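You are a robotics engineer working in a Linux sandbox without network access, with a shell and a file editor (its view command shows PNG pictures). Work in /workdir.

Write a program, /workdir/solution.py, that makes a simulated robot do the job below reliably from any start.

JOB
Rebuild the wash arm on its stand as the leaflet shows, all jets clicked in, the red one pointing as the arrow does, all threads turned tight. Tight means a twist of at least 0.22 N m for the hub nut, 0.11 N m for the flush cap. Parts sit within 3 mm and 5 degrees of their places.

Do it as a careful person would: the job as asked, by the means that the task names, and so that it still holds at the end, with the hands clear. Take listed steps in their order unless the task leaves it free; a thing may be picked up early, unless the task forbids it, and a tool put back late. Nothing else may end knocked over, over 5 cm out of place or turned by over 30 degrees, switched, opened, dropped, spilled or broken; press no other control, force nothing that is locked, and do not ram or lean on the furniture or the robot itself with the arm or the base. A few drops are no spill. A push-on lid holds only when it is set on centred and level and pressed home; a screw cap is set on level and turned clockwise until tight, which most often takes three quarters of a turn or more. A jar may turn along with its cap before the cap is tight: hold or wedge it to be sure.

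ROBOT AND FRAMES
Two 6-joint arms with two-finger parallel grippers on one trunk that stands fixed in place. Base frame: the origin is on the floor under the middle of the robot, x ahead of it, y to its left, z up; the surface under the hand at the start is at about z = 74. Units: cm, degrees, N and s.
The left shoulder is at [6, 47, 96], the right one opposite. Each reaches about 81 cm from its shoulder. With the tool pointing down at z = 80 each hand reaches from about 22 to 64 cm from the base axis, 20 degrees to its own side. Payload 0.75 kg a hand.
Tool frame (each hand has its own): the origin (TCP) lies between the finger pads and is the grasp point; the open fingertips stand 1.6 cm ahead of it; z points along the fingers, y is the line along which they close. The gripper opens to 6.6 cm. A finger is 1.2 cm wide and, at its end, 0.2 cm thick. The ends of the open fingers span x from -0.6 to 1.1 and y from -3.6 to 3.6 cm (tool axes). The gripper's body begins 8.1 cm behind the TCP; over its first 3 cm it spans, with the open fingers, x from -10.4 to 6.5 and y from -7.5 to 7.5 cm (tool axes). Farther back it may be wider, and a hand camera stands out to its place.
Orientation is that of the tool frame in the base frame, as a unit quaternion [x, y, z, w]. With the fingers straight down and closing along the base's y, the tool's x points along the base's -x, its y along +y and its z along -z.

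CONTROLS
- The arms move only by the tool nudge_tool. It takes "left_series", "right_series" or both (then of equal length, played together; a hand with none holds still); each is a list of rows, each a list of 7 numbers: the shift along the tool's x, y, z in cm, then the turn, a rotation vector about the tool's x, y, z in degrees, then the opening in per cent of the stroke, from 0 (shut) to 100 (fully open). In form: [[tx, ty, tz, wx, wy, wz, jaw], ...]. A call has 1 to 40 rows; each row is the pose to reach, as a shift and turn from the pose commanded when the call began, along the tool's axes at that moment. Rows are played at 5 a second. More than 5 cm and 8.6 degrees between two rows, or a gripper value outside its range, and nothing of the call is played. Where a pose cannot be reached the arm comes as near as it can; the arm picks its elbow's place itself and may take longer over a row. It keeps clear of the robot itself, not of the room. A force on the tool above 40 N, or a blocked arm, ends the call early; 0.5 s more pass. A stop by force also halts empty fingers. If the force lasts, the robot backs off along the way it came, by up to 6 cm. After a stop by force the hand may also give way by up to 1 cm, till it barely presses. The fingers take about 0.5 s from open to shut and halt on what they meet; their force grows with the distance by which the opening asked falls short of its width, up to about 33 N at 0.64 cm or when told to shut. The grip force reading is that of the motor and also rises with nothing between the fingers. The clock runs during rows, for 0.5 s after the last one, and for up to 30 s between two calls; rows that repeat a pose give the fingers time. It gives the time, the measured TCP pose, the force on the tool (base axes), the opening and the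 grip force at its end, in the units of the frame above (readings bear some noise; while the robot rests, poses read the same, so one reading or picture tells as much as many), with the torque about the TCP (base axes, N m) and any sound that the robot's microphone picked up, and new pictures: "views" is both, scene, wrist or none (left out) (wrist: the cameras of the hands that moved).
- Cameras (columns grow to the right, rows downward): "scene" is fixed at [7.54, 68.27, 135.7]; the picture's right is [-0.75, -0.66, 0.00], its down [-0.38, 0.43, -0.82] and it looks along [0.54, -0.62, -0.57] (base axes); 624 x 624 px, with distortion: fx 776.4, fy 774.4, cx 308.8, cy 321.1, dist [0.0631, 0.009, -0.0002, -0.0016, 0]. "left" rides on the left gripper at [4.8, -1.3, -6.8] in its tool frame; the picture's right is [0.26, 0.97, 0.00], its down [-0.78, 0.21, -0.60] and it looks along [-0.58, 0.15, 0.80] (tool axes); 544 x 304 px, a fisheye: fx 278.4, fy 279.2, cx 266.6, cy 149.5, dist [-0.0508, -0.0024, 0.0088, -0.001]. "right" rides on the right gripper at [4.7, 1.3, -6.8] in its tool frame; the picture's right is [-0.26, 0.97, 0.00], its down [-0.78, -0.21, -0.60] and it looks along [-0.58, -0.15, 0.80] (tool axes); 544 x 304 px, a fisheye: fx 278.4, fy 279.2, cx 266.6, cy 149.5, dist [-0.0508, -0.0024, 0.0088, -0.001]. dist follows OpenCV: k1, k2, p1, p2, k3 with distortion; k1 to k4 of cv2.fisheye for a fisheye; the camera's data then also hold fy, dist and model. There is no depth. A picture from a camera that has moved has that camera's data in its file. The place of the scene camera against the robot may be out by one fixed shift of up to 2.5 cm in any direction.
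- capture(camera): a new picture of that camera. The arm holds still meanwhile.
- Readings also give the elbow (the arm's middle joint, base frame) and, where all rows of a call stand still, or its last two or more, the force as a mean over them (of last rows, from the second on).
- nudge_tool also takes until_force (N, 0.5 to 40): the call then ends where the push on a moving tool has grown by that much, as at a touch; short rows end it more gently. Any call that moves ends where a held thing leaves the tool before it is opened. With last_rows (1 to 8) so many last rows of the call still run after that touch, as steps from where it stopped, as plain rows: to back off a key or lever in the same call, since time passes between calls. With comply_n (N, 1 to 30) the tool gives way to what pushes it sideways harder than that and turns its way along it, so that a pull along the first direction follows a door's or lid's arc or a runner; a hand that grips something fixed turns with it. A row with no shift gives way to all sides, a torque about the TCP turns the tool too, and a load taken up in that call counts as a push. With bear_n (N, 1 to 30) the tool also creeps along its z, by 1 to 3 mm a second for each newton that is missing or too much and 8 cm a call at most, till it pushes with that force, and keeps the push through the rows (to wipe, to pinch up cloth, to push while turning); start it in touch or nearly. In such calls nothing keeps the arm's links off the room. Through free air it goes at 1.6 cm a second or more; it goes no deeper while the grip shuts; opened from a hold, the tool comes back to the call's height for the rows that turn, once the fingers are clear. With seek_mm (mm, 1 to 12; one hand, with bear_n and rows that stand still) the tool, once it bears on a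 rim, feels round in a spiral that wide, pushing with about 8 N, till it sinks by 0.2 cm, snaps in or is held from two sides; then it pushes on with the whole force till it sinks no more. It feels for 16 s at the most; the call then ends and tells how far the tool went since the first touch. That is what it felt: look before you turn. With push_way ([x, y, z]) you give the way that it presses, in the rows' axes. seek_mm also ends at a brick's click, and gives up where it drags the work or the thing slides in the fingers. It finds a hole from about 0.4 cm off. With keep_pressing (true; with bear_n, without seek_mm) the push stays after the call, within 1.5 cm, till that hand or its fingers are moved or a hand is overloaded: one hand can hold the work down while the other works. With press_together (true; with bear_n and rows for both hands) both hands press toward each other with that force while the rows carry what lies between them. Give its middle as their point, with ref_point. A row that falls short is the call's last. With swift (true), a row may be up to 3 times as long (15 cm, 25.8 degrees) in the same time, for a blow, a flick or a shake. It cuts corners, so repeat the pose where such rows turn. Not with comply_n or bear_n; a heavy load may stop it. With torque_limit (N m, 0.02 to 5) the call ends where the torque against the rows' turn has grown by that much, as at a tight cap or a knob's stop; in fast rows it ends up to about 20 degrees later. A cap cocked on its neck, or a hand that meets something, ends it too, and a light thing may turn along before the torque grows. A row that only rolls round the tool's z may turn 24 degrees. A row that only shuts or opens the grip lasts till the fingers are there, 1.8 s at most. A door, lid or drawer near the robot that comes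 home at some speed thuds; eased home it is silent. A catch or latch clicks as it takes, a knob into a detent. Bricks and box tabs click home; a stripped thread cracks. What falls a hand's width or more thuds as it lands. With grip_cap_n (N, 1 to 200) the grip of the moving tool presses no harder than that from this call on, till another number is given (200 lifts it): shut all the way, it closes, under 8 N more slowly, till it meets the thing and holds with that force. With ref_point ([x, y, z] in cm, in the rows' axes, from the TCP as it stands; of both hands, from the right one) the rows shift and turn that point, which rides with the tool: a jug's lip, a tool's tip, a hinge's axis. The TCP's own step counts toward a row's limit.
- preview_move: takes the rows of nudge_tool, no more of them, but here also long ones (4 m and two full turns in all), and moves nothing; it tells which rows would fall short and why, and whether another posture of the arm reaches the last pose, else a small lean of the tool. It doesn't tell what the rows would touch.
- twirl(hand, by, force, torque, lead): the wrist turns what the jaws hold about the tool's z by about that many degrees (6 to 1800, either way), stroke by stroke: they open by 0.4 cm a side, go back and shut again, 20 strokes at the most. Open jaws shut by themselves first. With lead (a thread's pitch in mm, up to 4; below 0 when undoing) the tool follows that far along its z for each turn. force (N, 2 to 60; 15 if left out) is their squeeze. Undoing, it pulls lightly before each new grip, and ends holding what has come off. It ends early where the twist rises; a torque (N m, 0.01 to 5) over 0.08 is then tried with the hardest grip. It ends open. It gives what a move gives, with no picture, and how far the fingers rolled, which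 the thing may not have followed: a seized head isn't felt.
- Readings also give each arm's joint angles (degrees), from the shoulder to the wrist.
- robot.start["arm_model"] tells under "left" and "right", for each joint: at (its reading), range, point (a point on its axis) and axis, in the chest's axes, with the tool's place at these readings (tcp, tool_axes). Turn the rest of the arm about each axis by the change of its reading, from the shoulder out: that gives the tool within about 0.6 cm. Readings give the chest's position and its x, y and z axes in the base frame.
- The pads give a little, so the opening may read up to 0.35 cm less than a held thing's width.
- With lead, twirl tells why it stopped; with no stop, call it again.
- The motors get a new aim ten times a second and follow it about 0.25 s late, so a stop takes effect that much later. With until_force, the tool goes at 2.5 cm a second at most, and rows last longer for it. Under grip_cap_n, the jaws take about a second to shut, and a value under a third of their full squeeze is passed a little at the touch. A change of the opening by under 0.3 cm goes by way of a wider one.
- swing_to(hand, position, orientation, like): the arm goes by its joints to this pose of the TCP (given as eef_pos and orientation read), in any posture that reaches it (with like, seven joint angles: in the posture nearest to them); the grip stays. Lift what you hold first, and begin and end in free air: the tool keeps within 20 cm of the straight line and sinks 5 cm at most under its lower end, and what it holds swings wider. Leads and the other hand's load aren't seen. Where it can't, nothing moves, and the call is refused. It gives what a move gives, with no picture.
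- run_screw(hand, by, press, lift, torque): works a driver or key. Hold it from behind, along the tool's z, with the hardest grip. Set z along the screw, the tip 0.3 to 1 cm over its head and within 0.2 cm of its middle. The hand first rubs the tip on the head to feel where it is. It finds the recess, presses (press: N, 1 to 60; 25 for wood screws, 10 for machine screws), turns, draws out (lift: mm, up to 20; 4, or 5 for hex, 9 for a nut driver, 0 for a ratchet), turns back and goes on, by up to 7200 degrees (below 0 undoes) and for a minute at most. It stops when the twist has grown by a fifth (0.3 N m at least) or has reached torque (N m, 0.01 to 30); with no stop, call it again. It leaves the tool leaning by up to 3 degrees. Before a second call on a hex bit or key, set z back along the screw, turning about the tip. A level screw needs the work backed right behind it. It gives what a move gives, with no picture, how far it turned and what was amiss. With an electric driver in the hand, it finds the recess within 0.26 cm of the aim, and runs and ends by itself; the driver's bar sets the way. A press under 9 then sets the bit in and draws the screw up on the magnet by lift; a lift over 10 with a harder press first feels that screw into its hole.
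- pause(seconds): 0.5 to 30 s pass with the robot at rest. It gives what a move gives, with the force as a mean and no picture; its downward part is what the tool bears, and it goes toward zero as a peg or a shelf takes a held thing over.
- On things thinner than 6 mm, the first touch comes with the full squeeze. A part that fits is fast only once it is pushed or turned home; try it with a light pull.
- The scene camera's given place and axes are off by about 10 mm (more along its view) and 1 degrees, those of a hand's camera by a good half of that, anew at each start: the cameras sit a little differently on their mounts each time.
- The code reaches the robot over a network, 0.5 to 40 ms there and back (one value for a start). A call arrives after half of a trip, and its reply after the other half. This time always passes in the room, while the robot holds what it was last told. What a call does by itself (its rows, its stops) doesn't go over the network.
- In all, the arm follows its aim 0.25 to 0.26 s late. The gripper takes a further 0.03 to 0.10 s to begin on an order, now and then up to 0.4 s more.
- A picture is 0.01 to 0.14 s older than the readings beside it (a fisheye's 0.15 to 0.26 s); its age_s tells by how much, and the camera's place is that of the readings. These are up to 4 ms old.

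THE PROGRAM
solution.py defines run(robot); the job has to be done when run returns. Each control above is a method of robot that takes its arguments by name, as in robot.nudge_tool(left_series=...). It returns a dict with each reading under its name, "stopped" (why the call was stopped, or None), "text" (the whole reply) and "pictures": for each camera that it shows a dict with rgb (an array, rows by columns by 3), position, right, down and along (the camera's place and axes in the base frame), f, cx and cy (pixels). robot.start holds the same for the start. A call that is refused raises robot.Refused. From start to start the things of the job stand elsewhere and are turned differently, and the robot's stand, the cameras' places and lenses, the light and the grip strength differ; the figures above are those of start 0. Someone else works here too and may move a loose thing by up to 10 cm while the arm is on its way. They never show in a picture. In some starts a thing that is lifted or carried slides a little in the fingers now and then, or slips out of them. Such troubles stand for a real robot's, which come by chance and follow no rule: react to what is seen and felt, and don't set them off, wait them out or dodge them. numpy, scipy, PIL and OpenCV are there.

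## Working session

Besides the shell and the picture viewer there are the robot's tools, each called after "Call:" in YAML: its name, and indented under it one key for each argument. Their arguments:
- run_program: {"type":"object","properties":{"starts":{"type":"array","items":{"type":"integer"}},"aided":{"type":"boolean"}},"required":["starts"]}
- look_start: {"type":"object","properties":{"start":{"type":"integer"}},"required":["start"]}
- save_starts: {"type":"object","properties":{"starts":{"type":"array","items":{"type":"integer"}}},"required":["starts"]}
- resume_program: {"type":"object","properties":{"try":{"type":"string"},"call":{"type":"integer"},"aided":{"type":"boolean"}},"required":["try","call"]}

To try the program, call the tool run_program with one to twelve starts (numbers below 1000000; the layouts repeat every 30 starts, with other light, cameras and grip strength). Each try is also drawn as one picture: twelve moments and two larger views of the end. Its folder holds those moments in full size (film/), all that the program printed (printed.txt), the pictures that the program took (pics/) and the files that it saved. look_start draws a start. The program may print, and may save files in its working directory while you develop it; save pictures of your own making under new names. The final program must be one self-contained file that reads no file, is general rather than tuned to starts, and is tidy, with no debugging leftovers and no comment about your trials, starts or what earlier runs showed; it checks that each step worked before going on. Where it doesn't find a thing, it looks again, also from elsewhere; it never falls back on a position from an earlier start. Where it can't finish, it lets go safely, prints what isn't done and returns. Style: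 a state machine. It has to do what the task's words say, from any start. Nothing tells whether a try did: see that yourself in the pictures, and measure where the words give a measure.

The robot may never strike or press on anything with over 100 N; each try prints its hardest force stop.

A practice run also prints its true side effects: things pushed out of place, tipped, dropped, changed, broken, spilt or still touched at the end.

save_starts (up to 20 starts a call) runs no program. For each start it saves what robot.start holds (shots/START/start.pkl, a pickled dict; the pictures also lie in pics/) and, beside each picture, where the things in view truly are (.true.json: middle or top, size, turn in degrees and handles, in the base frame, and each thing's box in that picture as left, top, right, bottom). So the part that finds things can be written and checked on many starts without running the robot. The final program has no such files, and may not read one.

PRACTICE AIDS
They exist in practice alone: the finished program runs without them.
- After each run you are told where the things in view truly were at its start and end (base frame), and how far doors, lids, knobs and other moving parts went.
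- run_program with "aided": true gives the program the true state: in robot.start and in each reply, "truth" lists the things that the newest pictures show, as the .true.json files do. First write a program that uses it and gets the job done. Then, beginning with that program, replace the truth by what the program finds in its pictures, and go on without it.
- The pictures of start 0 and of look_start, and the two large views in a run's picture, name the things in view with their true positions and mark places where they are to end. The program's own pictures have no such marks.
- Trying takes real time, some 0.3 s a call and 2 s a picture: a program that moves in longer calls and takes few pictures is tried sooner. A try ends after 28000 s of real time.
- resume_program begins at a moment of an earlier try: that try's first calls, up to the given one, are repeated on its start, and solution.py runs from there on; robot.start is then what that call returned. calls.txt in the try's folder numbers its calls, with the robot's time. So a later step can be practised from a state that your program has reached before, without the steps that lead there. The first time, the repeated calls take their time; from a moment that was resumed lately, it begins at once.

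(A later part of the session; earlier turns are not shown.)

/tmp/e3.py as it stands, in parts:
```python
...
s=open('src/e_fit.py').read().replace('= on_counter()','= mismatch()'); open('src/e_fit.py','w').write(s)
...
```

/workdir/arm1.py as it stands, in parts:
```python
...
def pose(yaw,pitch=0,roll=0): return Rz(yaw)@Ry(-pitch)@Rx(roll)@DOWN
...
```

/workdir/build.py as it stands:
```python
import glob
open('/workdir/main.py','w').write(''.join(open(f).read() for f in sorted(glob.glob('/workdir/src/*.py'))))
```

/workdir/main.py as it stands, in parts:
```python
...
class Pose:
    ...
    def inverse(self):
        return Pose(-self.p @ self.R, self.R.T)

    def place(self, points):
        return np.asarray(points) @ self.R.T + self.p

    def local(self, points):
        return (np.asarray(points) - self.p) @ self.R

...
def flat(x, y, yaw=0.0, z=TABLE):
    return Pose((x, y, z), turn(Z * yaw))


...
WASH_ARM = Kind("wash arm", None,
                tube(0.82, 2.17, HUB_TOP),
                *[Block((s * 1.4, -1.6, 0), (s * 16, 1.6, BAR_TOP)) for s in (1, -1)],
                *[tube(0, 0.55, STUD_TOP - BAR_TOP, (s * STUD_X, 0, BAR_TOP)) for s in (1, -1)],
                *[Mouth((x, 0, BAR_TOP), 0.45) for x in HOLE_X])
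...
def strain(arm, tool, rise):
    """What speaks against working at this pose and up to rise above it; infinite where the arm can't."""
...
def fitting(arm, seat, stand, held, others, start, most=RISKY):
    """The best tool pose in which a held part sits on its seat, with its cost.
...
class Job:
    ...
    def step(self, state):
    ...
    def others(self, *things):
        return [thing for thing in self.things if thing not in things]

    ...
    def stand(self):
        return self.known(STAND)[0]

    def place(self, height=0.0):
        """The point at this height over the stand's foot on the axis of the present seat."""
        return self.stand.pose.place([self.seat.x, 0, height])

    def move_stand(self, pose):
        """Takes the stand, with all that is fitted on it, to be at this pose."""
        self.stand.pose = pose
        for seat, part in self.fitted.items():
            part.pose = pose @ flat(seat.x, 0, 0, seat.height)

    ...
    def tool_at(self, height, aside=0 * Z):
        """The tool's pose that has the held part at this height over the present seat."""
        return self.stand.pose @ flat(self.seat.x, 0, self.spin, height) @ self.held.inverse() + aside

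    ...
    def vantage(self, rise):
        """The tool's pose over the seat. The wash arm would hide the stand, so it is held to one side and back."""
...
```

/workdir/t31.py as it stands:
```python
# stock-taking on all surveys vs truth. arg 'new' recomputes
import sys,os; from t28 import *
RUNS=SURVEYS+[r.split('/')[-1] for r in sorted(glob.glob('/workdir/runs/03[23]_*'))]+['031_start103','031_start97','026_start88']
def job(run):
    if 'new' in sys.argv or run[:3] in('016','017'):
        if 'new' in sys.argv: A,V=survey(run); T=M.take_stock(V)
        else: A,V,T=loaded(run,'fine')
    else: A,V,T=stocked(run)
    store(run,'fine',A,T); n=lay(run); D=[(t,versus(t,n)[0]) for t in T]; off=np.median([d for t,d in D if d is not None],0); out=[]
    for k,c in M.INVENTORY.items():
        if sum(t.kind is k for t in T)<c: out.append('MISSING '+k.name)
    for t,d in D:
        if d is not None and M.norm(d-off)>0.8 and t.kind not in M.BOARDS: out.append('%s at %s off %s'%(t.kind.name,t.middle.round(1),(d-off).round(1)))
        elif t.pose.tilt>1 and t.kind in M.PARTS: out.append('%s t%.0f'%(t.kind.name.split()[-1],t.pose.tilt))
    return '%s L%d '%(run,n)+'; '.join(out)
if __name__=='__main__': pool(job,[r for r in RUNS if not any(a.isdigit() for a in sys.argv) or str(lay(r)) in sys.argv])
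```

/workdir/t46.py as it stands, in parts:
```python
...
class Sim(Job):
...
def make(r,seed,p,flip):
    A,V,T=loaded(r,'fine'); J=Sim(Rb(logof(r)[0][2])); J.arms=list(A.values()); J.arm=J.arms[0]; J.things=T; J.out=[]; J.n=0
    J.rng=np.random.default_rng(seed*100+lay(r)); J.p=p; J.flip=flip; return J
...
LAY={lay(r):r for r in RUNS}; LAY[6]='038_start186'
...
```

```bash
cd /workdir; cat src/h_job.py
```

```text
# ---------------------------------------------------------------- the job

# Poses of the left hand's survey, mirrored for the right: x, y, z, yaw, pitch, roll and the opening.
# The last two, with the fingers half shut, serve the calibration.
SURVEY = [(43, 10, 97, -145, -10, -5, STROKE), (50, 22, 92, -90, -15, 0, STROKE), (56, 29, 94, -65, -10, -5, STROKE),
          (54, 23, 93, -60, -5, 0, STROKE), (30, 3, 94, -15, -15, 0, STROKE), (30, 32, 94, -15, -10, -5, STROKE),
          (56, 37, 94, 25, 0, 0, STROKE), (57, 39, 95, 55, -10, 0, STROKE), (53, 35, 94, 70, -15, 0, STROKE),
          (46, 32, 94, 135, -15, -5, STROKE), (44, 24, 88, 10, 12, 15, 2.5), (42, 18, 86, -50, 10, -15, 2.5)]
SEARCH_SHIFTS = np.array([(0, 0, 0, 0), (-4, 4, 0, -25), (-1, -4, 1, -12)])     # of x, y, z and yaw, search by search
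HOVER, PECK = 0.35, 0.6
MOST_SETBACKS = 6
BORNE_OUT = 0.35    # the support from which a fit is believed
FREE_TWIST = 0.13   # up to this the wrist's friction alone shows as a twist
PICTURE_TOP = 1.6   # of what begins beyond this x of the tool, the camera sees too little

# How far a held part may be from where it is thought to be: along the pads, across them and upward, and its turns.
GRIPPED = (0.2, 0.03, 0.002, 1.0, 2.0, 3.0)
CARRIED = (0.002, 0.03, 0.2, 1.0, 2.0, 3.0)
SLIPPED = (0.25, 0.04, 0.25, 2.0, 10.0, 8.0)

# Where a part that doesn't enter is tried next: away from the arm's shoulder, and to the side.
ASIDES = [(0, 0), (0, 0), (-0.15, 0), (-0.1, 0.15), (-0.1, -0.15), (0.15, 0), (-0.27, 0)]


class Job:
    """The state machine: each state is a method that gives the next state."""

    def __init__(self, robot):
        self.robot, self.arms = robot, [Arm(robot, side) for side in SIGN]
        self.things, self.doubted, self.fitted = [], set(), {}
        self.setbacks, self.moves, self.surveys, self.searches = Counter(), Counter(), 0, 0
        self.arm, self.seat, self.ground = self.arms[0], SEATS[0], None
        self.part = self.grasp = self.held = self.origin = self.purpose = None
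        self.shift = self.spots = self.spin = self.freed = None
        self.barred = np.zeros((0, 3))      # places at which setting a part down has failed

    def run(self):
        state = self.survey
        while state:
            state = self.step(state)
        undone = [seat.kind.name for seat in SEATS if seat not in self.fitted]
        print("Not done: " + ", ".join(undone) if undone else "The wash arm is rebuilt.")

    def step(self, state):
        try:
            return state()
        except (Trouble, self.robot.Refused, np.linalg.LinAlgError) as trouble:
            print(f"{self.seat.kind.name}, {state.__name__}: {trouble}")
            self.setbacks.update([self.seat, self.part])
            if state == self.pick:
                self.part.missed.append(self.grasp.tool.R)
            if state == self.put_down:
                self.barred, self.spots = np.r_[self.barred, [self.arm.tool.p]], []
            if state == self.screw or (state in (self.insert, self.lower, self.click) and self.setbacks[self.seat] > 1):
                self.doubted.add(self.stand)
            if self.setbacks[self.seat] <= MOST_SETBACKS + 3:
                return self.recover
            return None if state == self.give_up else self.give_up

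    # ---- what is known

    def known(self, kind):
        return [thing for thing in self.things if thing.kind is kind]

    def loose(self, *kinds):
        return [thing for thing in self.things if thing.kind in kinds and thing not in self.fitted.values()]

    def others(self, *things):
        return [thing for thing in self.things if thing not in things]

    @property
    def stand(self):
        return self.known(STAND)[0]

    def place(self, height=0.0):
        """The point at this height over the stand's foot on the axis of the present seat."""
        return self.stand.pose.place([self.seat.x, 0, height])

    def move_stand(self, pose):
        """Takes the stand, with all that is fitted on it, to be at this pose."""
        self.stand.pose = pose
        for seat, part in self.fitted.items():
            part.pose = pose @ flat(seat.x, 0, 0, seat.height)

    def unclicked(self):
        """How many of the fitted jets aren't held by their catches, as the sounds tell."""
        return sum(seat.kind in JETS for seat in self.fitted) - sum(arm.clicks for arm in self.arms)

    def at_seat(self):
        """Whether the part was last known to be on its seat's axis."""
        play = 1.2 if self.part.kind in THREADS else 0.5
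        return norm((self.part.pose.p - self.place())[:2]) < play and self.part.pose.p[2] > TABLE + 3

    # ---- looking

    def use(self, arm):
        """Makes room for an arm."""
        self.arm = arm
        for other in self.arms:
            if other is not arm:
                other.park()

    def tour(self, poses):
        views = []
        for arm in self.arms:
            self.use(arm)
            arm.travel(arm.reachable(arm.tool + Z * max(0.0, 93 - arm.tool.p[2])))
            s = SIGN[arm.side]
            for x, y, z, yaw, pitch, roll, opening in poses:
                arm.go(Pose((x, y * s, z), downward(yaw * s, pitch, roll * s)), opening=opening, step=4.0)
                arm.resync()
                views.append(arm.look())
        return views

    def inspect(self, point, distance, sides=(-45, 45)):
        """Pictures of a place from several sides, by the nearer hand."""
        self.use(min(self.arms, key=lambda arm: arm.distance(point) - 8 * (arm is self.arm)))
        arm, views = self.arm, []
        for side in sides:
            tool = viewpoint(arm, point, arm.bearing(point) + side, distance, cloud_of(self.things))
            if tool:
                arm.travel(tool, STROKE)
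                views.append(arm.look())
        return views

    def see_stand(self, views, slack):
        """Refits the stand, which may be off by slack, by what carries the present seat. Gives how well that shows."""
        self.move_stand(flat(*self.stand.pose.p[:2], self.stand.pose.yaw))
        carrier = self.known(self.seat.carrier)[0]
        borne = [part for seat, part in self.fitted.items()
                 if carrier.kind is WASH_ARM and seat.kind in (NUT, CAP, JET) and seat is not self.seat]
        whole = carrier.bearing(borne)
        whole.expect((slack, slack, 0.1, 0.3, 0.3, 4 * slack), pivot=whole.pose.local(self.place(DECK)))
        halo = [Thing(HALO, self.part.pose)] if self.held is not None and self.part.kind is CAP else []
        score = refit(whole, views, self.others(carrier, *borne) + halo)
        if score > BORNE_OUT:
            self.move_stand(whole.pose @ carrier.pose.inverse() @ self.stand.pose)
        return score

    def check_stand(self, views, slack, least=BORNE_OUT):
        if self.see_stand(views, slack) < least:
            self.doubted.add(self.stand)
            raise Trouble("the stand isn't where it was")

    def see_part(self, view):
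        """Refits the loose part."""
        part, before = self.part, self.part.pose
        level, tilt = (0.005, 0.5) if before.tilt < 1 and part.kind in PARTS else (0.06, 3.0)
        part.expect((0.2, 0.2, level, tilt, tilt, 1.0 if part.kind is WASH_ARM else 5.0), eye=view.eye.p)
        score = refit(part, [view], self.things)
        if ((score + overlap(part, [view])) / 2 - 0.05 if part.kind.colour else score) < BORNE_OUT:
            part.pose = before
            raise Trouble(f"the {part.kind.name} isn't where it was")

    def see_on_seat(self, part, seat, views, heights):
        """Fits a part from these heights over its seat. Gives its pose in the seat's frame, if it shows there."""
        frame, tries = self.stand.pose @ flat(seat.x, 0, 0, seat.height), []
        for height in heights:
            guess = Thing(part.kind, frame + Z * height, (0.1, 0.1, 0.4, 1.5, 1.5, 1.0 if part.kind is WASH_ARM else 6.0))
            refit(guess, views, self.others(part))
            tries.append(guess)
        best = best_of(tries, lambda guess: merit(guess, views, self.others(part)))[0]
        return frame.inverse() @ best.pose if best.score > BORNE_OUT else None

    def see_held(self, view, usual=CARRIED):
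        """Refits the part between the fingers; gives whether it shows there."""
        part, across, up = self.part, view.tool.R[:, 1], way_out(view.tool)
        if part.kind is WASH_ARM:
            usual = (0.2, 0.03, 0.12, 1.0, 4.0, 3.0)
        fits = []
        for spread, slid, doubt in ((usual, 0, 0), (SLIPPED, 0, 0.1), (SLIPPED, 0.6, 0.12)):
            part.pose = view.tool @ self.held + -up * slid
            part.expect(spread, np.c_[np.cross(across, up), across, up],
                        self.held.local([PAD_MIDDLE, 0, FINGERTIP - 0.5]), view.eye.p)
            fits.append((refit(part, [view], self.things) - doubt, part.pose))
            score, pose = max(fits, key=lambda result: result[0])
            if doubt and score > 0.5:
                break
        if score > 0.25:
            self.held = view.tool.inverse() @ pose
        part.pose = view.tool @ self.held
        return score > 0.25

    # ---- handling

    def grip(self):
        """Shuts the fingers on the part and checks that they have it."""
        self.arm.grip(0.0)
        if abs(self.arm.width + 0.1 - 2 * GRIPS[self.part.kind].radius) > 0.4:
            raise Trouble(f"the fingers have shut to {self.arm.width} cm on the {self.part.kind.name}")

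    def release(self):
        """Opens the fingers as wide as there is room for."""
        width, points = 2 * GRIPS[self.part.kind].radius, cloud_of(self.others(self.part))
        gaps = {opening: clearance_from_above(self.arm.tool, width + 0.9, opening, points)
                for opening in width + np.array([0.9, 1.2, 1.5, 1.8, 2.2])}
        self.arm.grip(max(opening for opening, gap in gaps.items() if gap >= min(0.3, max(gaps.values()) - 0.03)))
        self.held = None

    def reach_for(self, see):
        """Brings the open fingers round the thing to be gripped, looking on the way."""
        arm, part, grasp = self.arm, self.part, self.grasp

        def over(rise):
            tool = part.pose @ grasp.held.inverse()
            return tool + way_out(tool) * rise
        tips = grasp.tool.place([PAD_MIDDLE, 0, FINGERTIP])[2]
        rise = min(2.5, part.cloud[:, 2].max() - tips + 0.4)
        arm.travel(arm.reachable(over(rise + 4.5)), grasp.opening)
        if arm.tool.local(part.cloud)[:, 0].min() < PICTURE_TOP:
            see(arm.look())
        arm.go(arm.reachable(over(rise + 1.5)))
        for attempt in range(4):
            arm.land(over(rise), 0.12, 3)
            if attempt < 2:
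                see(arm.look())
            if attempt or norm((over(rise).p - arm.tool.p)[:2]) < 0.2:
                arm.sink(over(0))
                if (abs(arm.tool.local(over(0).p)) < (0.25, 0.35, 0.22)).all() or attempt == 3:
                    break
                arm.go(arm.reachable(over(rise + 0.5)), step=1.0)

    def heave(self):
        """Gets the wash arm off its bed. Far out the shoulder can't raise it, so it is drawn nearer, round what stops it."""
        arm, start, shift, stops = self.arm, self.arm.tool, 0 * Z, 0
        inward = arm.inward(start.p)
        for _ in range(10):
            lead = 1.2 if overload(arm, start + shift) else 2.4
            try:
                arm.go(arm.reachable(start + shift + Z * lead), step=0.8, relax=False)
            except Trouble:
                shift, stops = (arm.tool.p - start.p) * [1, 1, 0], stops + 1
            if arm.tool.p[2] > start.p[2] + 0.9:
                return shift + inward * 2.0 * (overload(arm, start + shift + inward * -2) > 0)
            shift = shift + turn(Z * (0, 0, 50, -50)[stops % 4]) @ inward * 1.2
        raise Trouble("the wash arm doesn't come up")

    def lift(self, rise):
        arm, start = self.arm, self.arm.tool
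        shift = self.heave() if self.part.kind is WASH_ARM else 0 * Z
        arm.go(arm.reachable(start + shift + Z * rise), step=0.7)
        arm.resync()

    def sight(self):
        """Takes a picture and checks that the part is still held."""
        view = self.arm.look()
        if not self.see_held(view):
            raise Trouble(f"the {self.part.kind.name} doesn't show between the fingers")
        return [view]

    def carry(self, goal):
        """Takes the held part up, across and down to a tool pose; the wash arm is kept level."""
        arm = self.arm
        if self.part.kind is not WASH_ARM:
            return arm.travel(arm.reachable(goal))
        path = swept(arm, *[tool + Z * (TRAVEL_HEIGHT + 1 - tool.p[2]) for tool in (arm.tool, goal)])
        if path is None:
            raise Trouble("the wash arm can't be kept level on its way")
        arm.go(*path, arm.reachable(goal), step=2.0)
        arm.resync()

    def tool_at(self, height, aside=0 * Z):
        """The tool's pose that has the held part at this height over the present seat."""
        return self.stand.pose @ flat(self.seat.x, 0, self.spin, height) @ self.held.inverse() + aside

    def height(self):
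        return self.stand.pose.local(self.arm.tool.place(self.held.p))[2]

    # ---- states: finding things and deciding

    def survey(self):
        """Calibrates the arms and finds the things; anew if something big was moved meanwhile."""
        for arm in self.arms:
            arm.forget()
        views = self.tour(SURVEY)
        self.things, self.surveys = take_stock(views), self.surveys + 1
        self.doubted = {thing for thing in self.loose(*PARTS) if thing.pose.tilt > 1}
        sound = (len(self.things) >= sum(INVENTORY.values()) - 2
                 and all(stood_still(thing, views, self.things) for thing in self.loose(STAND, ARM_BOARD)))
        return self.choose if sound or self.surveys > 2 else self.survey

    def search(self):
        """Looks over the whole counter anew, from other places each time, for all that isn't fitted."""
        self.searches += 1
        views = self.tour(SURVEY[:-2] + np.r_[SEARCH_SHIFTS[self.searches % len(SEARCH_SHIFTS)], 0, 0, 0])
        if not self.fitted:
            self.things = []
        elif self.stand in self.doubted:
            self.refind_stand(views, COUNTER)
        self.things, self.doubted = self.others(*self.loose(WASH_ARM, *PARTS)), set()
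        for kind, count in INVENTORY.items():
            if len(self.known(kind)) < count:
                self.things += find(kind, views, COUNTER, self.things, count - len(self.known(kind)))
        if not (self.known(STAND) and self.loose(self.seat.kind)):
            raise Trouble(f"the stand or the {self.seat.kind.name} is nowhere to be seen")
        return self.choose

    def refind_stand(self, views, area):
        found = find(STAND, views, area, self.others(self.stand, *self.fitted.values()))
        if found:
            pose = found[0].pose
            self.move_stand(pose @ flat(0, 0, 180 * (abs(wrap(pose.yaw - self.stand.pose.yaw)) > 90), 0))
< truncated lines 305-448 >
...       yield beds(self.arms, part.kind, spots[:30], obstacles)
            if part.pose.tilt > 120:
                yield [(*spot, yaw) for spot in spots[:30] for yaw in range(0, 360, 45)]
        for self.spots in choices():
            self.grasp = plan_rest(self.arms, part, self.spots, obstacles, most) if self.spots else None
            if self.grasp:
                break
        return self.grasp

    # ---- states: moving things

    def drag(self):
        """Draws the stand over the counter, by its collar or by the wash arm's hub."""
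        self.moves[STAND] += 1
        self.part = self.fitted.get(SEATS[1], self.stand)
        self.grasp, shift = plan_haul(self.arms, self.part, self.shift, self.others(self.part))
        if self.grasp is None or self.moves[STAND] > 8:
            raise Trouble("the stand can't be brought within reach")
        arm = self.grasp.arm
        self.use(arm)
        self.reach_for(lambda view: self.check_stand([view], 0.3))
        self.grip()
        start, held, force = arm.tool, arm.tool.inverse() @ self.stand.pose, 2.0
        way, length = shift / norm(shift), norm(shift)
        for _ in range(int(length) + 16):
            gone = (arm.tool.p - start.p) @ way
            if gone > length - 0.7:
                break
            aim = start + way * min(length, gone + 2.0)
            pull = (aim.p - arm.tool.p) * [1, 1, 0]
            ease = 4.0 * Z * (arm.tool.p[2] < start.p[2] + 0.3)
            stopped = arm.play([arm.pushing(arm.joints(aim), pull / norm(pull) * force + ease)] * 3)
            force = min(15.0, max(1.0, force - 3 if stopped else force + 0.8 * ((aim.p - arm.tool.p) @ way - 0.5)))
            if arm.width < 3:
                break
            self.move_stand(flat(*arm.tool.place(held.p)[:2], self.stand.pose.yaw))
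        arm.relax()
        self.release()
        arm.withdraw(8.0)
        self.doubted.add(self.stand)
        return self.choose

    def pick(self):
        arm, part = self.grasp.arm, self.part
        self.use(arm)
        arm.snapped = False
        self.reach_for(self.see_part)
        self.grip()
        self.origin, held = part.pose, arm.tool.inverse() @ part.pose
        point = held.place(Z * GRIPS[part.kind].heights[0])
        self.held = held.turned(swing(held.R[:, 2], held.R[:, 2] * [1, 0, 1] / norm(held.R[::2, 2])), point) + -point * Y
        if part.kind in THREADS and self.at_seat():
            self.spin = (self.stand.pose.inverse() @ part.pose).yaw
            return self.screw
        self.see_held(arm.look(), GRIPPED)
        self.lift(3.5)
        self.sight()
        return self.purpose

    def resting_place(self):
        """Where to leave the held part: at a planned spot, at any free one, or where it was taken from."""
        arm, part = self.arm, self.part
        if part.kind is WASH_ARM:
            return self.spots[0] if self.spots else self.origin
        ground = footprint(self.stand.pose, 24, 13) if self.stand in self.doubted else self.ground
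        anywhere = free_spots([arm], np.r_[cloud_of(self.others(part)), ground, self.barred], arm.tool.p, 20)
        for spots in (self.spots, anywhere, [(*spot, yaw) for spot in anywhere[:5] for yaw in range(0, 360, 60)]):
            pose = stowing(arm, part.kind, self.held, spots, self.others(part))[1]
            if pose:
                return pose
        return self.origin

    def put_down(self):
        arm, part, pose = self.arm, self.part, self.resting_place()
        self.carry(pose @ self.held.inverse() + Z * 3)
        self.see_held(arm.look())
        goal = pose @ self.held.inverse()
        arm.land(goal + Z * 0.4, 0.15, 2)
        arm.sink(goal + Z * -0.25)
        arm.relax()
        part.pose, self.freed = pose, None
        self.release()
        arm.withdraw(5.0)
        if pose.tilt > 1 or part.kind is WASH_ARM:
            self.doubted.add(part)
        return self.choose

    # ---- states: fitting a part

    def insert(self):
        """Brings the held part over its seat, lines it up by sight and tries whether it enters."""
        arm, seat = self.arm, self.seat
        tool = fitting(arm, seat, self.stand.pose, self.held, self.others(self.part), arm.tool, math.inf)[1]
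        if tool is None:
            raise Trouble(f"the {seat.kind.name} can't be fitted as it is held")
        self.spin = (self.stand.pose.inverse() @ tool @ self.held).yaw
        if seat.kind is WASH_ARM and abs(self.spin) > 90:
            self.move_stand(self.stand.pose @ flat(0, 0, 180, 0))
            self.spin = 0.0
        self.line_up()
        for away, aside in ASIDES:
            aside = turn(Z * arm.bearing(self.place())) @ [away, aside, 0]
            self.hover(aside)
            arm.sink(self.tool_at(seat.entry - PECK, aside))
            if self.height() < seat.entry - PECK / 2 or arm.snapped:
                return self.screw if seat.kind in THREADS else self.click if seat.kind in JETS else self.lower
            self.feel_depth()
            arm.go(arm.reachable(self.tool_at(seat.entry + 1.5)), step=0.7)
            arm.resync()
        raise Trouble(f"the {seat.kind.name} doesn't go on")

    def vantage(self, rise):
        """The tool's pose over the seat. The wash arm would hide the stand, so it is held to one side and back."""
        arm, tool, across = self.arm, self.tool_at(self.seat.entry + rise), self.stand.pose.R[:, 1]
        if self.seat.kind is not WASH_ARM:
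            return tool
        tool = tool + across * np.sign(across @ (shoulder(arm.side) - self.place())) * 6.0
        back = tool.R[:, 0] * [1, 1, 0]
        back = back / (back @ back) * max(0.0, tool.local(self.place(3.0))[0] - 0.5)
        return next((tool + back * share for share in (1.0, 0.5) if strain(arm, tool + back * share, 0) < 10), tool)

    def line_up(self):
        """Sights the stand from over the seat and comes down toward it."""
        arm, seat = self.arm, self.seat
        self.carry(self.vantage(4.0))
        if self.see_stand(self.sight(), 0.6) < BORNE_OUT:
            arm.go(arm.reachable(self.vantage(8.0)))
            self.check_stand(self.sight(), 0.6)
        arm.go(arm.reachable(self.tool_at(seat.entry + 4.0)), arm.reachable(self.tool_at(seat.entry + 2.0)))

    def hover(self, aside):
        """Holds the part just over its seat, till the pictures show it in line."""
        arm, seat = self.arm, self.seat
        play = 0.15 if seat.kind is WASH_ARM else 0.07
        for _ in range(4):
            arm.land(self.tool_at(seat.entry + HOVER, aside), 0.7 * play)
            views = self.sight()
            if seat.kind is not WASH_ARM:
                self.check_stand(views, 0.15, least=0.2)
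            if norm((self.tool_at(seat.entry + HOVER, aside).place(self.held.p) - arm.tool.place(self.held.p))[:2]) < play:
                break

    def feel_depth(self):
        """A part that meets its seat too early is farther from the camera than it seemed."""
        ray = self.held.p - camera_mount(self.arm.side, self.arm.errors).p
        early = np.clip(self.height() - self.seat.entry, 0, 0.3)
        if self.seat.kind is not WASH_ARM:
            self.held = self.held + ray * early / max(-self.arm.tool.R[2] @ ray, 0.5 * norm(ray))

    def lower(self):
        """Slides the bush, the wash arm or the washer down the spindle, and rocks it where it catches."""
        arm, seat = self.arm, self.seat
        for rock in (0, 0, 2, -2, 4, -4):
            arm.go(self.tool_at(seat.height - 0.4).turned(turn(Z * rock), self.place()), step=0.4, relax=False)
            if self.height() < seat.height + 0.25:
                break
        if self.height() > seat.height + 0.8:
            raise Trouble(f"the {seat.kind.name} sticks on the spindle")
        arm.relax()
        self.release()
        return self.check

    def click(self):
        """Presses the jet till it snaps in, and lets go while still pressing."""
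        self.push()
        if self.height() > self.seat.height + 0.45 and not self.arm.snapped:
            raise Trouble(f"the {self.seat.kind.name} doesn't go into its hole")
        self.arm.press(4)
        self.release()
        return self.check

    def push(self):
        for force in (5, 8, 11, 14):
            self.arm.press(force)
            if self.arm.snapped:
                break

    def press_home(self):
        """Presses on the jets with the fingertips, the latest first, till none is unclicked."""
        jets = [(seat, part) for seat, part in self.fitted.items() if seat.kind in JETS]
        for self.seat, self.part in reversed(jets):
            top = self.seat.height + JETS[self.seat.kind]
            arm, R = plan_press(self.arms, self.place(top), self.others(self.part))

            def over(rise):
                return Pose(self.place(top + rise) - R @ [PAD_MIDDLE, 0, FINGERTIP], R)
            self.use(arm)
            arm.travel(arm.reachable(over(4.0)), 3.0, TABLE + top + 3)
            self.check_stand([arm.look()], 0.4)
            arm.go(arm.reachable(over(2.0)), opening=0.0)
            arm.land(over(0.5), 0.1)
            arm.snapped = False
            arm.sink(over(-0.3))
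            self.push()
            arm.withdraw(4.0)
            if self.unclicked() <= 0:
                return self.choose
        self.seat, self.part = jets[-1]
        del self.fitted[self.seat]
        raise Trouble("a jet doesn't click in")

    def screw(self):
        """Turns the nut or the cap down, stroke by stroke, and tightens it."""
        arm, seat, thread = self.arm, self.seat, THREADS[self.seat.kind]
        arm.go(self.tool_at(seat.height + 0.2), step=0.3, relax=False)
        height, grip = self.height(), GRIPS[seat.kind]
        self.part.pose, self.held = arm.tool @ self.held, None
        arm.relax()

        def round_by(angle, lead):
            """Readings along a turn about the seat's axis, clockwise from above."""
            start = flat(*self.place()[:2], arm.tool.yaw, self.place(height)[2]) @ Pose((0, 0, 0), turn(Z * 180) @ DOWN)
            start = start @ Pose((-PAD_MIDDLE, 0, grip.beyond - FINGERTIP - grip.heights[0]))
            return [arm.joints(start.turned(turn(-Z * a), self.place()) + -Z * lead * a / 360)
                    for a in np.linspace(0, angle, 2 + int(abs(angle) / 7.9))[1:]]
        for _ in range(18):
            before = arm.q[5]
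            stopped = arm.play([arm.pushing(q, -1.5 * Z) for q in round_by(ROLL_RANGE - before, thread.pitch)],
                               torque_limit=0.12)
            if stopped == OUT_OF_REACH:
                raise Trouble(f"the hand has no room to turn the {seat.kind.name}")
            if stopped:
                self.tighten(thread.twist)
            height = max(seat.height, height - thread.pitch * (arm.q[5] - before) / 360)
            tight = arm.twist >= thread.twist
            arm.relax()
            if tight:
                self.release()
                return self.check
            if arm.q[5] > ROLL_RANGE - 40:
                arm.grip(2 * (grip.radius + 0.7))
                arm.follow(round_by(-ROLL_RANGE - arm.q[5], 0.0))
                self.grip()
        raise Trouble(f"the {seat.kind.name} doesn't get tight")

    def tighten(self, twist):
        """Rolls the wrist on in small steps up to a twist, unless the thread turns out to be running freely."""
        arm, felt = self.arm, []
        while arm.twist < twist and arm.q[5] < ROLL_RANGE + 10 and len(felt) < 30:
            arm.run([arm.command + np.eye(6)[5] * np.clip(0.5 + 7 * (twist - arm.twist), 1.0, 3.0)])
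            felt.append(arm.twist)
            if len(felt) > 5 and np.mean(felt[-6:]) < FREE_TWIST:
                break

    def sits(self, part, seat, views):
        """Whether the views show a part at home on its seat; where they show it off, its pose is noted."""
        off = self.see_on_seat(part, seat, views, [0.0])
        if off is None:
            self.doubted.add(part)
            return False
        part.pose = self.stand.pose @ flat(seat.x, 0, 0, seat.height) @ off
        askew = abs(off.yaw) if part.kind in (WASH_ARM, DRIVE_JET) else 0.0
        return norm(off.p[:2]) < 0.5 and off.p[2] < 0.32 and max(off.tilt, askew) < 3.5

    def check(self):
        """Draws the hand back and looks whether the part sits."""
        arm, part, seat = self.arm, self.part, self.seat
        arm.withdraw(5.0)
        part.pose = self.stand.pose @ flat(seat.x, 0, 0, seat.height)
        views = [arm.look()]
        self.check_stand(views, 0.4)
        if not self.sits(part, seat, views):
            views = self.inspect(part.middle, 15)
            self.check_stand(views, 0.4)
            if not self.sits(part, seat, views):
                raise Trouble(f"the {part.kind.name} doesn't sit")
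        self.doubted.discard(part)
        self.fitted[seat], self.moves = part, Counter({STAND: self.moves[STAND]})
        self.move_stand(flat(*self.stand.pose.p[:2], self.stand.pose.yaw))
        return self.choose

    # ---- states: ending and setbacks

    def review(self):
        """Looks along the wash arm once more, whether its caps and jets are all still in place."""
        if self.stand in self.doubted:
            return self.look_again
        for side in (-1, 1):
            views = self.inspect(self.stand.pose.place([9.5 * side, 0, DECK]), 17, (-50, 0, 50))
            for self.seat, self.part in list(self.fitted.items()):
                if self.seat.x * side > 0:
                    self.check_stand(views, 0.3)
                    if not self.sits(self.part, self.seat, views):
                        del self.fitted[self.seat]
                        raise Trouble(f"the {self.part.kind.name} no longer sits")
        return self.finish

    def finish(self):
        for arm in self.arms:
            arm.park()

    def recover(self):
        """Gets the hand clear. A part that is still held is set down; one that isn't is looked for."""
        arm = self.arm
        arm.relax()
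        if self.held is not None:
            self.part.pose = arm.tool @ self.held
            if arm.width > 0.8:
                self.lift(max(1.2, TRAVEL_HEIGHT - arm.tool.p[2]))
                return self.put_down
            self.part.pose.p[2] = min(self.part.pose.p[2], TABLE + (self.seat.height if self.at_seat() else 0))
        self.held = None
        arm.grip(min(STROKE, max(arm.opening, arm.width + 1.0)))
        arm.withdraw(5.0)
        if self.part in self.loose(WASH_ARM, *PARTS):
            self.doubted.add(self.part)
        return self.choose if self.things else self.survey

    def give_up(self):
        """Lowers what is still held till it touches, lets go and draws the hand back."""
        arm = self.arm
        if self.held is not None:
            arm.play([arm.joints(arm.tool + Z * (TABLE - (arm.tool @ self.held).p[2]))], until_force=12)
        arm.grip(min(STROKE, arm.width + 1.5))
        arm.withdraw(6.0)


def run(robot):
    Job(robot).run()
```

```bash
cd /workdir; export OMP_NUM_THREADS=1 OPENBLAS_NUM_THREADS=1; cat t46.py | head -90; sed -n 300,452p src/h_job.py
```

```text
# offline planner-only simulator with random disturbances
import sys,time,traceback,io,contextlib
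from t31 import *
from main import *
class Rb(Fake):
    class Refused(Exception): pass
class Sim(Job):
    def say(s,t): s.out.append(t)
    def survey(s): return s.choose
    def search(s): raise Trouble('search')
    def look_again(s):
        s.doubted.clear(); return s.choose
    def review(s): return None
    def finish(s): return None
    def give_up(s): return None
    def unclicked(s): return 0
    def recover(s):
        if s.held is not None: return s.put_down
        return s.choose
    def free(s,thing,pose,gap=0.3):
        c=pose.place(thing.kind.cloud); o=cloud_of(s.others(thing))
        low=o[o[:,2]<c[:,2].max()+0.3]
        return cKDTree(low[:,:2]).query(c[:,:2])[0].min()>gap and c[:,0].min()>23 and c[:,0].max()<78 and abs(c[:,1]).max()<55
    def shove(s,thing):
        for _ in range(50):
            d=turn(Z*s.rng.uniform(0,360))[:,0]*s.rng.uniform(3,10)
            if thing.kind is STAND:
                grp=[thing,*s.fitted.values()]; c=cloud_of(grp)+d
                if cKDTree(cloud_of(s.others(*grp))[:,:2]).query(c[:,:2])[0].min()>0.5 and c[:,0].min()>21:
                    s.move_stand(thing.pose+d); s.say('SHOVE stand %s'%thing.middle[:2].round()); return
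            elif thing.kind in PARTS:
                pose=flat(*(thing.middle+d)[:2],thing.pose.yaw)@on_counter(thing.kind,np.eye(3) if thing.kind not in JETS else turn(Y*s.rng.choice([0,0,90,180]))@turn(Z*18))
                if s.free(thing,pose,1.0): thing.pose=pose; s.say('SHOVE %s %s'%(thing.kind.name,thing.middle[:2].round())); return
    def drop(s,thing,at):
        for k in range(200):
            d=turn(Z*s.rng.uniform(0,360))[:,0]*s.rng.uniform(0,5+k/10)
            R=turn(Y*90)@turn(Z*s.rng.choice([18,162])) if thing.kind in JETS else np.eye(3)
            if thing.kind in (NUT,CAP,WASHER) and s.rng.random()<s.flip: R=turn(Y*s.rng.choice([90,180])) if thing.kind is not WASHER else R
            pose=flat(*(at+d)[:2],s.rng.uniform(0,360))@on_counter(thing.kind,R)
            if s.free(thing,pose,0.1): thing.pose=pose; s.say('DROP %s %s t%.0f'%(thing.kind.name,thing.middle[:2].round(),pose.tilt)); return
    def drag(s):
        s.moves[STAND]+=1; s.part=s.fitted.get(SEATS[1],s.stand)
        s.grasp,shift=plan_haul(s.arms,s.part,s.shift,s.others(s.part))
        if s.grasp is None or s.moves[STAND]>8: raise Trouble("the stand can't be brought within reach")
        s.say('drag %s'%shift[:2].round()); s.move_stand(s.stand.pose+shift); s.doubted.add(s.stand); return s.choose
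    def pick(s):
        g=s.grasp; s.arm=g.arm; s.n+=1
        if s.rng.random()<s.p and s.part.kind in PARTS: s.shove(s.part); return s.choose
        if s.rng.random()<s.p/2: s.shove(s.stand); return s.choose
        if g.cost>=RISKY: s.say('RISKY %s %.0f'%(s.part.kind.name,g.cost))
        g.arm.q=g.arm.joints(g.tool); s.origin,s.held=s.part.pose,g.held
        if s.rng.random()<s.p and s.part.kind in PARTS:
            s.held=None; s.drop(s.part,s.part.middle+(s.place()-s.part.middle)*s.rng.choice([0,1,s.rng.random()])); return s.choose
        return s.purpose
    def insert(s):
        tool=fitting(s.arm,s.seat,s.stand.pose,s.held,s.others(s.part),s.arm.tool,math.inf)[1]
        if tool is None: raise Trouble('cant fit')
        if s.seat.kind is WASH_ARM and abs((s.stand.pose.inverse()@tool@s.held).yaw)>90: s.move_stand(s.stand.pose@flat(0,0,180,0))
        s.fitted[s.seat]=s.part; s.moves=Counter({STAND:s.moves[STAND]}); s.move_stand(s.stand.pose); s.held=None; return s.choose
    def put_down(s):
        pose=s.resting_place(); part=s.part; s.held=s.freed=None
        s.say('%s>%s%s'%(part.kind.name.split()[-1],pose.p[:2].round(),'t%.0f'%pose.tilt if pose.tilt>1 else ''))
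        if part.kind is WASH_ARM: part.pose=pose
        elif pose.tilt<45: part.pose=flat(*pose.place(part.kind.middle)[:2],pose.yaw)
        elif part.kind is DRIVE_JET: part.pose=flat(*pose.place(part.kind.middle)[:2],heading(pose.R[:,2]))@on_counter(DRIVE_JET,turn(Y*90)@turn(Z*(18 if (pose.R[:,1]@np.cross(Z,pose.R[:,2]))>0 else 162)))
        else: part.pose=pose
        return s.choose
def make(r,seed,p,flip):
    A,V,T=loaded(r,'fine'); J=Sim(Rb(logof(r)[0][2])); J.arms=list(A.values()); J.arm=J.arms[0]; J.things=T; J.out=[]; J.n=0
    J.rng=np.random.default_rng(seed*100+lay(r)); J.p=p; J.flip=flip; return J
def job(a):
    r,seed=a; J=make(r,seed,P,FLIP); t=time.time(); st=J.choose; f=io.StringIO()
    try:
        for k in range(400):
            with contextlib.redirect_stdout(f): st=J.step(st)
            if f.getvalue(): J.say('!'+f.getvalue().strip()); f=io.StringIO()
            if not st: break
    except Exception: J.say(traceback.format_exc())
    ok=len(J.fitted)==12
    return '%s L%d s%d %s picks %d cpu %.0f '%('ok' if ok else 'FAIL',lay(r),seed,r,J.n,time.time()-t)+(' | '.join(o for o in J.out if not ok or o[0] in '!R'))
P,FLIP=0.06,0.3
LAY={lay(r):r for r in RUNS}; LAY[6]='038_start186'
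if __name__=='__main__':
    seeds=eval(sys.argv[1]); L=[int(a) for a in sys.argv[2:]]
    R=LAY
    pool(job,[(R[n],s) for s in seeds for n in (L or range(30))])
    def refind_stand(self, views, area):
        found = find(STAND, views, area, self.others(self.stand, *self.fitted.values()))
        if found:
            pose = found[0].pose
            self.move_stand(pose @ flat(0, 0, 180 * (abs(wrap(pose.yaw - self.stand.pose.yaw)) > 90), 0))
            self.doubted.discard(self.stand)
        return found

    def look_again(self):
        """Looks for a thing in doubt from nearby, then from farther off."""
        thing = self.stand if self.stand in self.doubted else self.part
        for distance, reach, sides in ((17, 4, (-45, 45)), (26, 15, (-70, 0, 70)))[thing is self.stand:]:
            views, area = self.inspect(thing.middle, distance, sides), around(thing.middle, reach)
            if thing is self.stand:
                if self.refind_stand(views, area):
                    return self.choose
            elif views:
                if self.near_seat(views):
                    self.doubted.discard(thing)
                    return self.choose
                for found in find(thing.kind, views, area, self.others(thing)):
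                    moved, thing.pose = norm(found.middle - thing.middle), found.pose
                    if distance < 20 or moved < 1:
                        self.doubted.discard(thing)
                    return self.choose
        return self.search

    def near_seat(self, views):
        """Whether a part that was lost near its seat shows on it, at whatever height."""
        part, seat = self.part, self.seat
        if part.kind is not seat.kind or norm((part.pose.p - self.place())[:2]) > 3:
            return False
        off = self.see_on_seat(part, seat, views, np.arange(0, seat.entry - seat.height, 1.0))
        if off:
            part.pose = self.stand.pose @ flat(seat.x, 0, 0, seat.height) @ off
        return off is not None

    def choose(self):
        """Takes up the next step of the leaflet."""
        seats = [seat for seat in SEATS if seat not in self.fitted]
        if self.unclicked() > 0 and self.setbacks[self.seat] < MOST_SETBACKS - 1:
            return self.look_again if self.stand in self.doubted else self.press_home
        if not seats:
            return self.review if self.setbacks[self.seat] <= MOST_SETBACKS else self.finish
        self.seat = seats[0]
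        if self.setbacks[self.seat] > MOST_SETBACKS:
            return self.finish
        if not (self.known(STAND) and self.loose(self.seat.kind)):
            return self.search
        if self.stand in self.doubted:
            return self.look_again
        reach = UPRIGHT_REACH + 1.5 + 12 * math.sin(math.radians(GRIPS[self.seat.kind].lean))
        fitters = [arm for arm in self.arms if arm.distance(self.place()) < reach]
        stranded = any(self.moves[part] > 1 and all(arm.distance(part.middle) > reach for arm in fitters)
                       for part in self.loose(self.seat.kind))
        self.shift, self.ground = plan_drag(self.arms, self.stand, seats, self.loose(WASH_ARM, *BOARDS, *PARTS), stranded)
        if (fitters and not stranded and self.place()[0] > NEAREST_SEAT
                and (self.fitted or self.moves[STAND] > 1 or norm(self.shift) < 3)
                and gap_round(self.stand.pose, PLATE, cloud_of(self.loose(*BOARDS))) > ON_BOARD):
            self.shift, self.ground = 0 * Z, footprint(self.stand.pose, 16, 1.6)
        blocking = in_the_way(self.loose(*PARTS), self.ground) if self.shift.any() or self.seat.kind is WASH_ARM else []
        if self.shift.any() and self.freed in self.loose(*PARTS):
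            blocking = [self.freed]
        if blocking:
            self.part = max(blocking, key=lambda thing: thing.axis[2])
            return self.look_again if self.unsure() else self.plan_clearing
        if self.shift.any():
            return self.drag
        self.part = min(self.loose(self.seat.kind), key=self.effort)
        return self.look_again if self.unsure() else self.plan_fitting

    def effort(self, part):
        """Parts that stand upright within reach of the seat's arm are taken first."""
        arm = min(self.arms, key=lambda arm: arm.distance(self.place()))
        return (0.3 * part.pose.tilt + max(arm.distance(part.middle), 50)
                + 20 * self.setbacks[part] - 60 * (part is self.part))

    def unsure(self):
        return self.part in self.doubted

    def plan_fitting(self):
        """Plans to take the part straight to its seat. After setbacks it is first moved, so as to be gripped otherwise."""
        self.grasp = plan_fit(self.arms, self.part, self.seat, self.stand.pose, self.others(self.part))
        stuck = self.setbacks[self.part] > 2 * (self.moves[self.part] + 1) and self.part.kind in PARTS and not self.at_seat()
        if self.grasp is None or stuck:
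            return self.plan_clearing
        self.purpose, self.spots = self.insert, []
        return self.pick

    def plan_clearing(self):
        """Plans to set the part down where it can be fitted from, or first to move what keeps the hand from it."""
        part = self.part
        self.moves[part] += 1
        if self.moves[part] > 8 or part.kind is WASH_ARM:
            raise Trouble(f"there is no way to fit the {part.kind.name} from where it is")
        self.purpose = self.put_down
        neighbours = [thing for thing in self.loose(*PARTS) if thing is not part and self.moves[thing] <= self.moves[part]]
        for most in (RISKY, 3 * RISKY):
            if self.plan_move(self.others(part), most):
                return self.pick
            away = []
            for group in filter(None, (neighbours, self.loose(WASH_ARM), [self.stand, *self.fitted.values()])):
                away += group
                state = self.plan_move(self.others(part, *away), most) and self.make_room(group)
                if state:
                    return state
        raise Trouble(f"the {part.kind.name} can't be gripped where it is")

    def make_room(self, group):
        """The state that takes these things out of the way of the planned grasp, or None."""
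        part, grasp = self.part, self.grasp
        blocking = [thing for thing in group if hinders(thing.cloud, grasp)]
        if not blocking:
            return None
        if group[0].kind in PARTS:
            self.part = min(blocking, key=lambda thing: norm(thing.middle - part.middle))
            hand = grasp.tool.place(list(itertools.product([0], range(-6, 7, 3), range(-15, 4, 3))))
            self.ground = np.r_[self.ground, hand]
            self.moves[self.part] += 1
            return self.plan_clearing
        plumb = grasp._replace(tool=Pose(part.middle + Z, downward(heading(part.axis))))
        shift = plan_dodge(self.arms, group, grasp, self.others(*group))
        if shift is None and hinders(cloud_of(group), plumb):
            shift = plan_dodge(self.arms, group, plumb, self.others(*group))
        if shift is None:
            return None
        if group[0] is self.stand:
            self.shift, self.freed = shift, part
            return self.drag
        self.grasp, shift = plan_haul(self.arms, group[0], shift, self.others(*group))
        if self.grasp is None:
            return None
        self.part, self.spots = group[0], [bedded(group[0].pose + shift, self.loose(*BOARDS))]
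        return self.pick

    def plan_move(self, obstacles, most):
        """Chooses a grasp and free spots for the part, to stand upright if that can be. Gives the grasp or None."""
        part = self.part
        seat = next(seat for seat in SEATS if seat.kind is part.kind and seat not in self.fitted)
        place = self.stand.pose.place([seat.x, 0, 0]) + self.shift
        fitter = min(self.arms, key=lambda arm: arm.distance(place))
        taken_points, near = np.r_[cloud_of(self.others(part)), self.ground, self.barred], (place + part.middle) / 2

        def choices():
            yield free_spots([fitter], taken_points, near)
            spots = free_spots(self.arms, taken_points, near)
            yield spots
            if part.pose.tilt > 40:
                yield beds(self.arms, part.kind, spots[:30], obstacles)
            if part.pose.tilt > 120:
                yield [(*spot, yaw) for spot in spots[:30] for yaw in range(0, 360, 45)]
        for self.spots in choices():
            self.grasp = plan_rest(self.arms, part, self.spots, obstacles, most) if self.spots else None
```

```bash
cd /workdir; export OMP_NUM_THREADS=1 OPENBLAS_NUM_THREADS=1; cat > t70.py <<'E'
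import t46
from t46 import *
old=Sim.insert
def ins(s):
    if s.seat.kind is WASH_ARM:
        tool=fitting(s.arm,s.seat,s.stand.pose,s.held,s.others(s.part),s.arm.tool,math.inf)[1]
        s.spin=(s.stand.pose.inverse()@tool@s.held).yaw
        if abs(s.spin)>90: s.move_stand(s.stand.pose@flat(0,0,180,0)); s.spin=0.0
        v=s.vantage(4.0); t=s.tool_at(s.seat.entry+4)
        print('L',s.L,'lean %.0f'%(180-t.tilt),'shift',(v.p-t.p).round(1),'stand in tool',v.local(s.place(3.0)).round(1),'strain %.1f %.1f'%(strain(s.arm,v,0),strain(s.arm,s.vantage(8.0),0)),flush=True)
        raise KeyboardInterrupt
    return old(s)
Sim.insert=ins
for n in (3,12,13,17,22,0):
    J=make(LAY[n],1,0,0); J.L=n; st=J.choose
    try:
        while st: st=J.step(st)
    except KeyboardInterrupt: pass
E
timeout 280 python3 t70.py
```

```text
L 3 lean 30 shift [-7.8  4.4 -0. ] stand in tool [ 0.5  5.9 14.7] strain 0.0 0.5
L 12 lean 35 shift [-6.2  8.2 -0. ] stand in tool [ 0.5 -5.6 16.2] strain 0.0 0.1
L 13 lean 15 shift [-6.2  1.6  0. ] stand in tool [ 0.5  5.6 13.3] strain 0.0 0.0
L 17 lean 0 shift [-5.9 -1.1 -0. ] stand in tool [ 0.3  6.  12.9] strain 0.0 0.0
L 22 lean 25 shift [-4.   4.4 -0. ] stand in tool [-3.8  5.9 12.2] strain 0.4 0.4
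L 0 lean 0 shift [-6.  -0.2  0. ] stand in tool [ 0.3  6.  12.9] strain 0.0 0.0
```

```bash
cd /workdir; python3 build.py; python3 lint.py; cp main.py solution.py; cp main.py old043.py
```

```text
unused local hides eye
long lines []
prints [1653, 1683, 1706, 1790, 1796, 2105, 2258]
```

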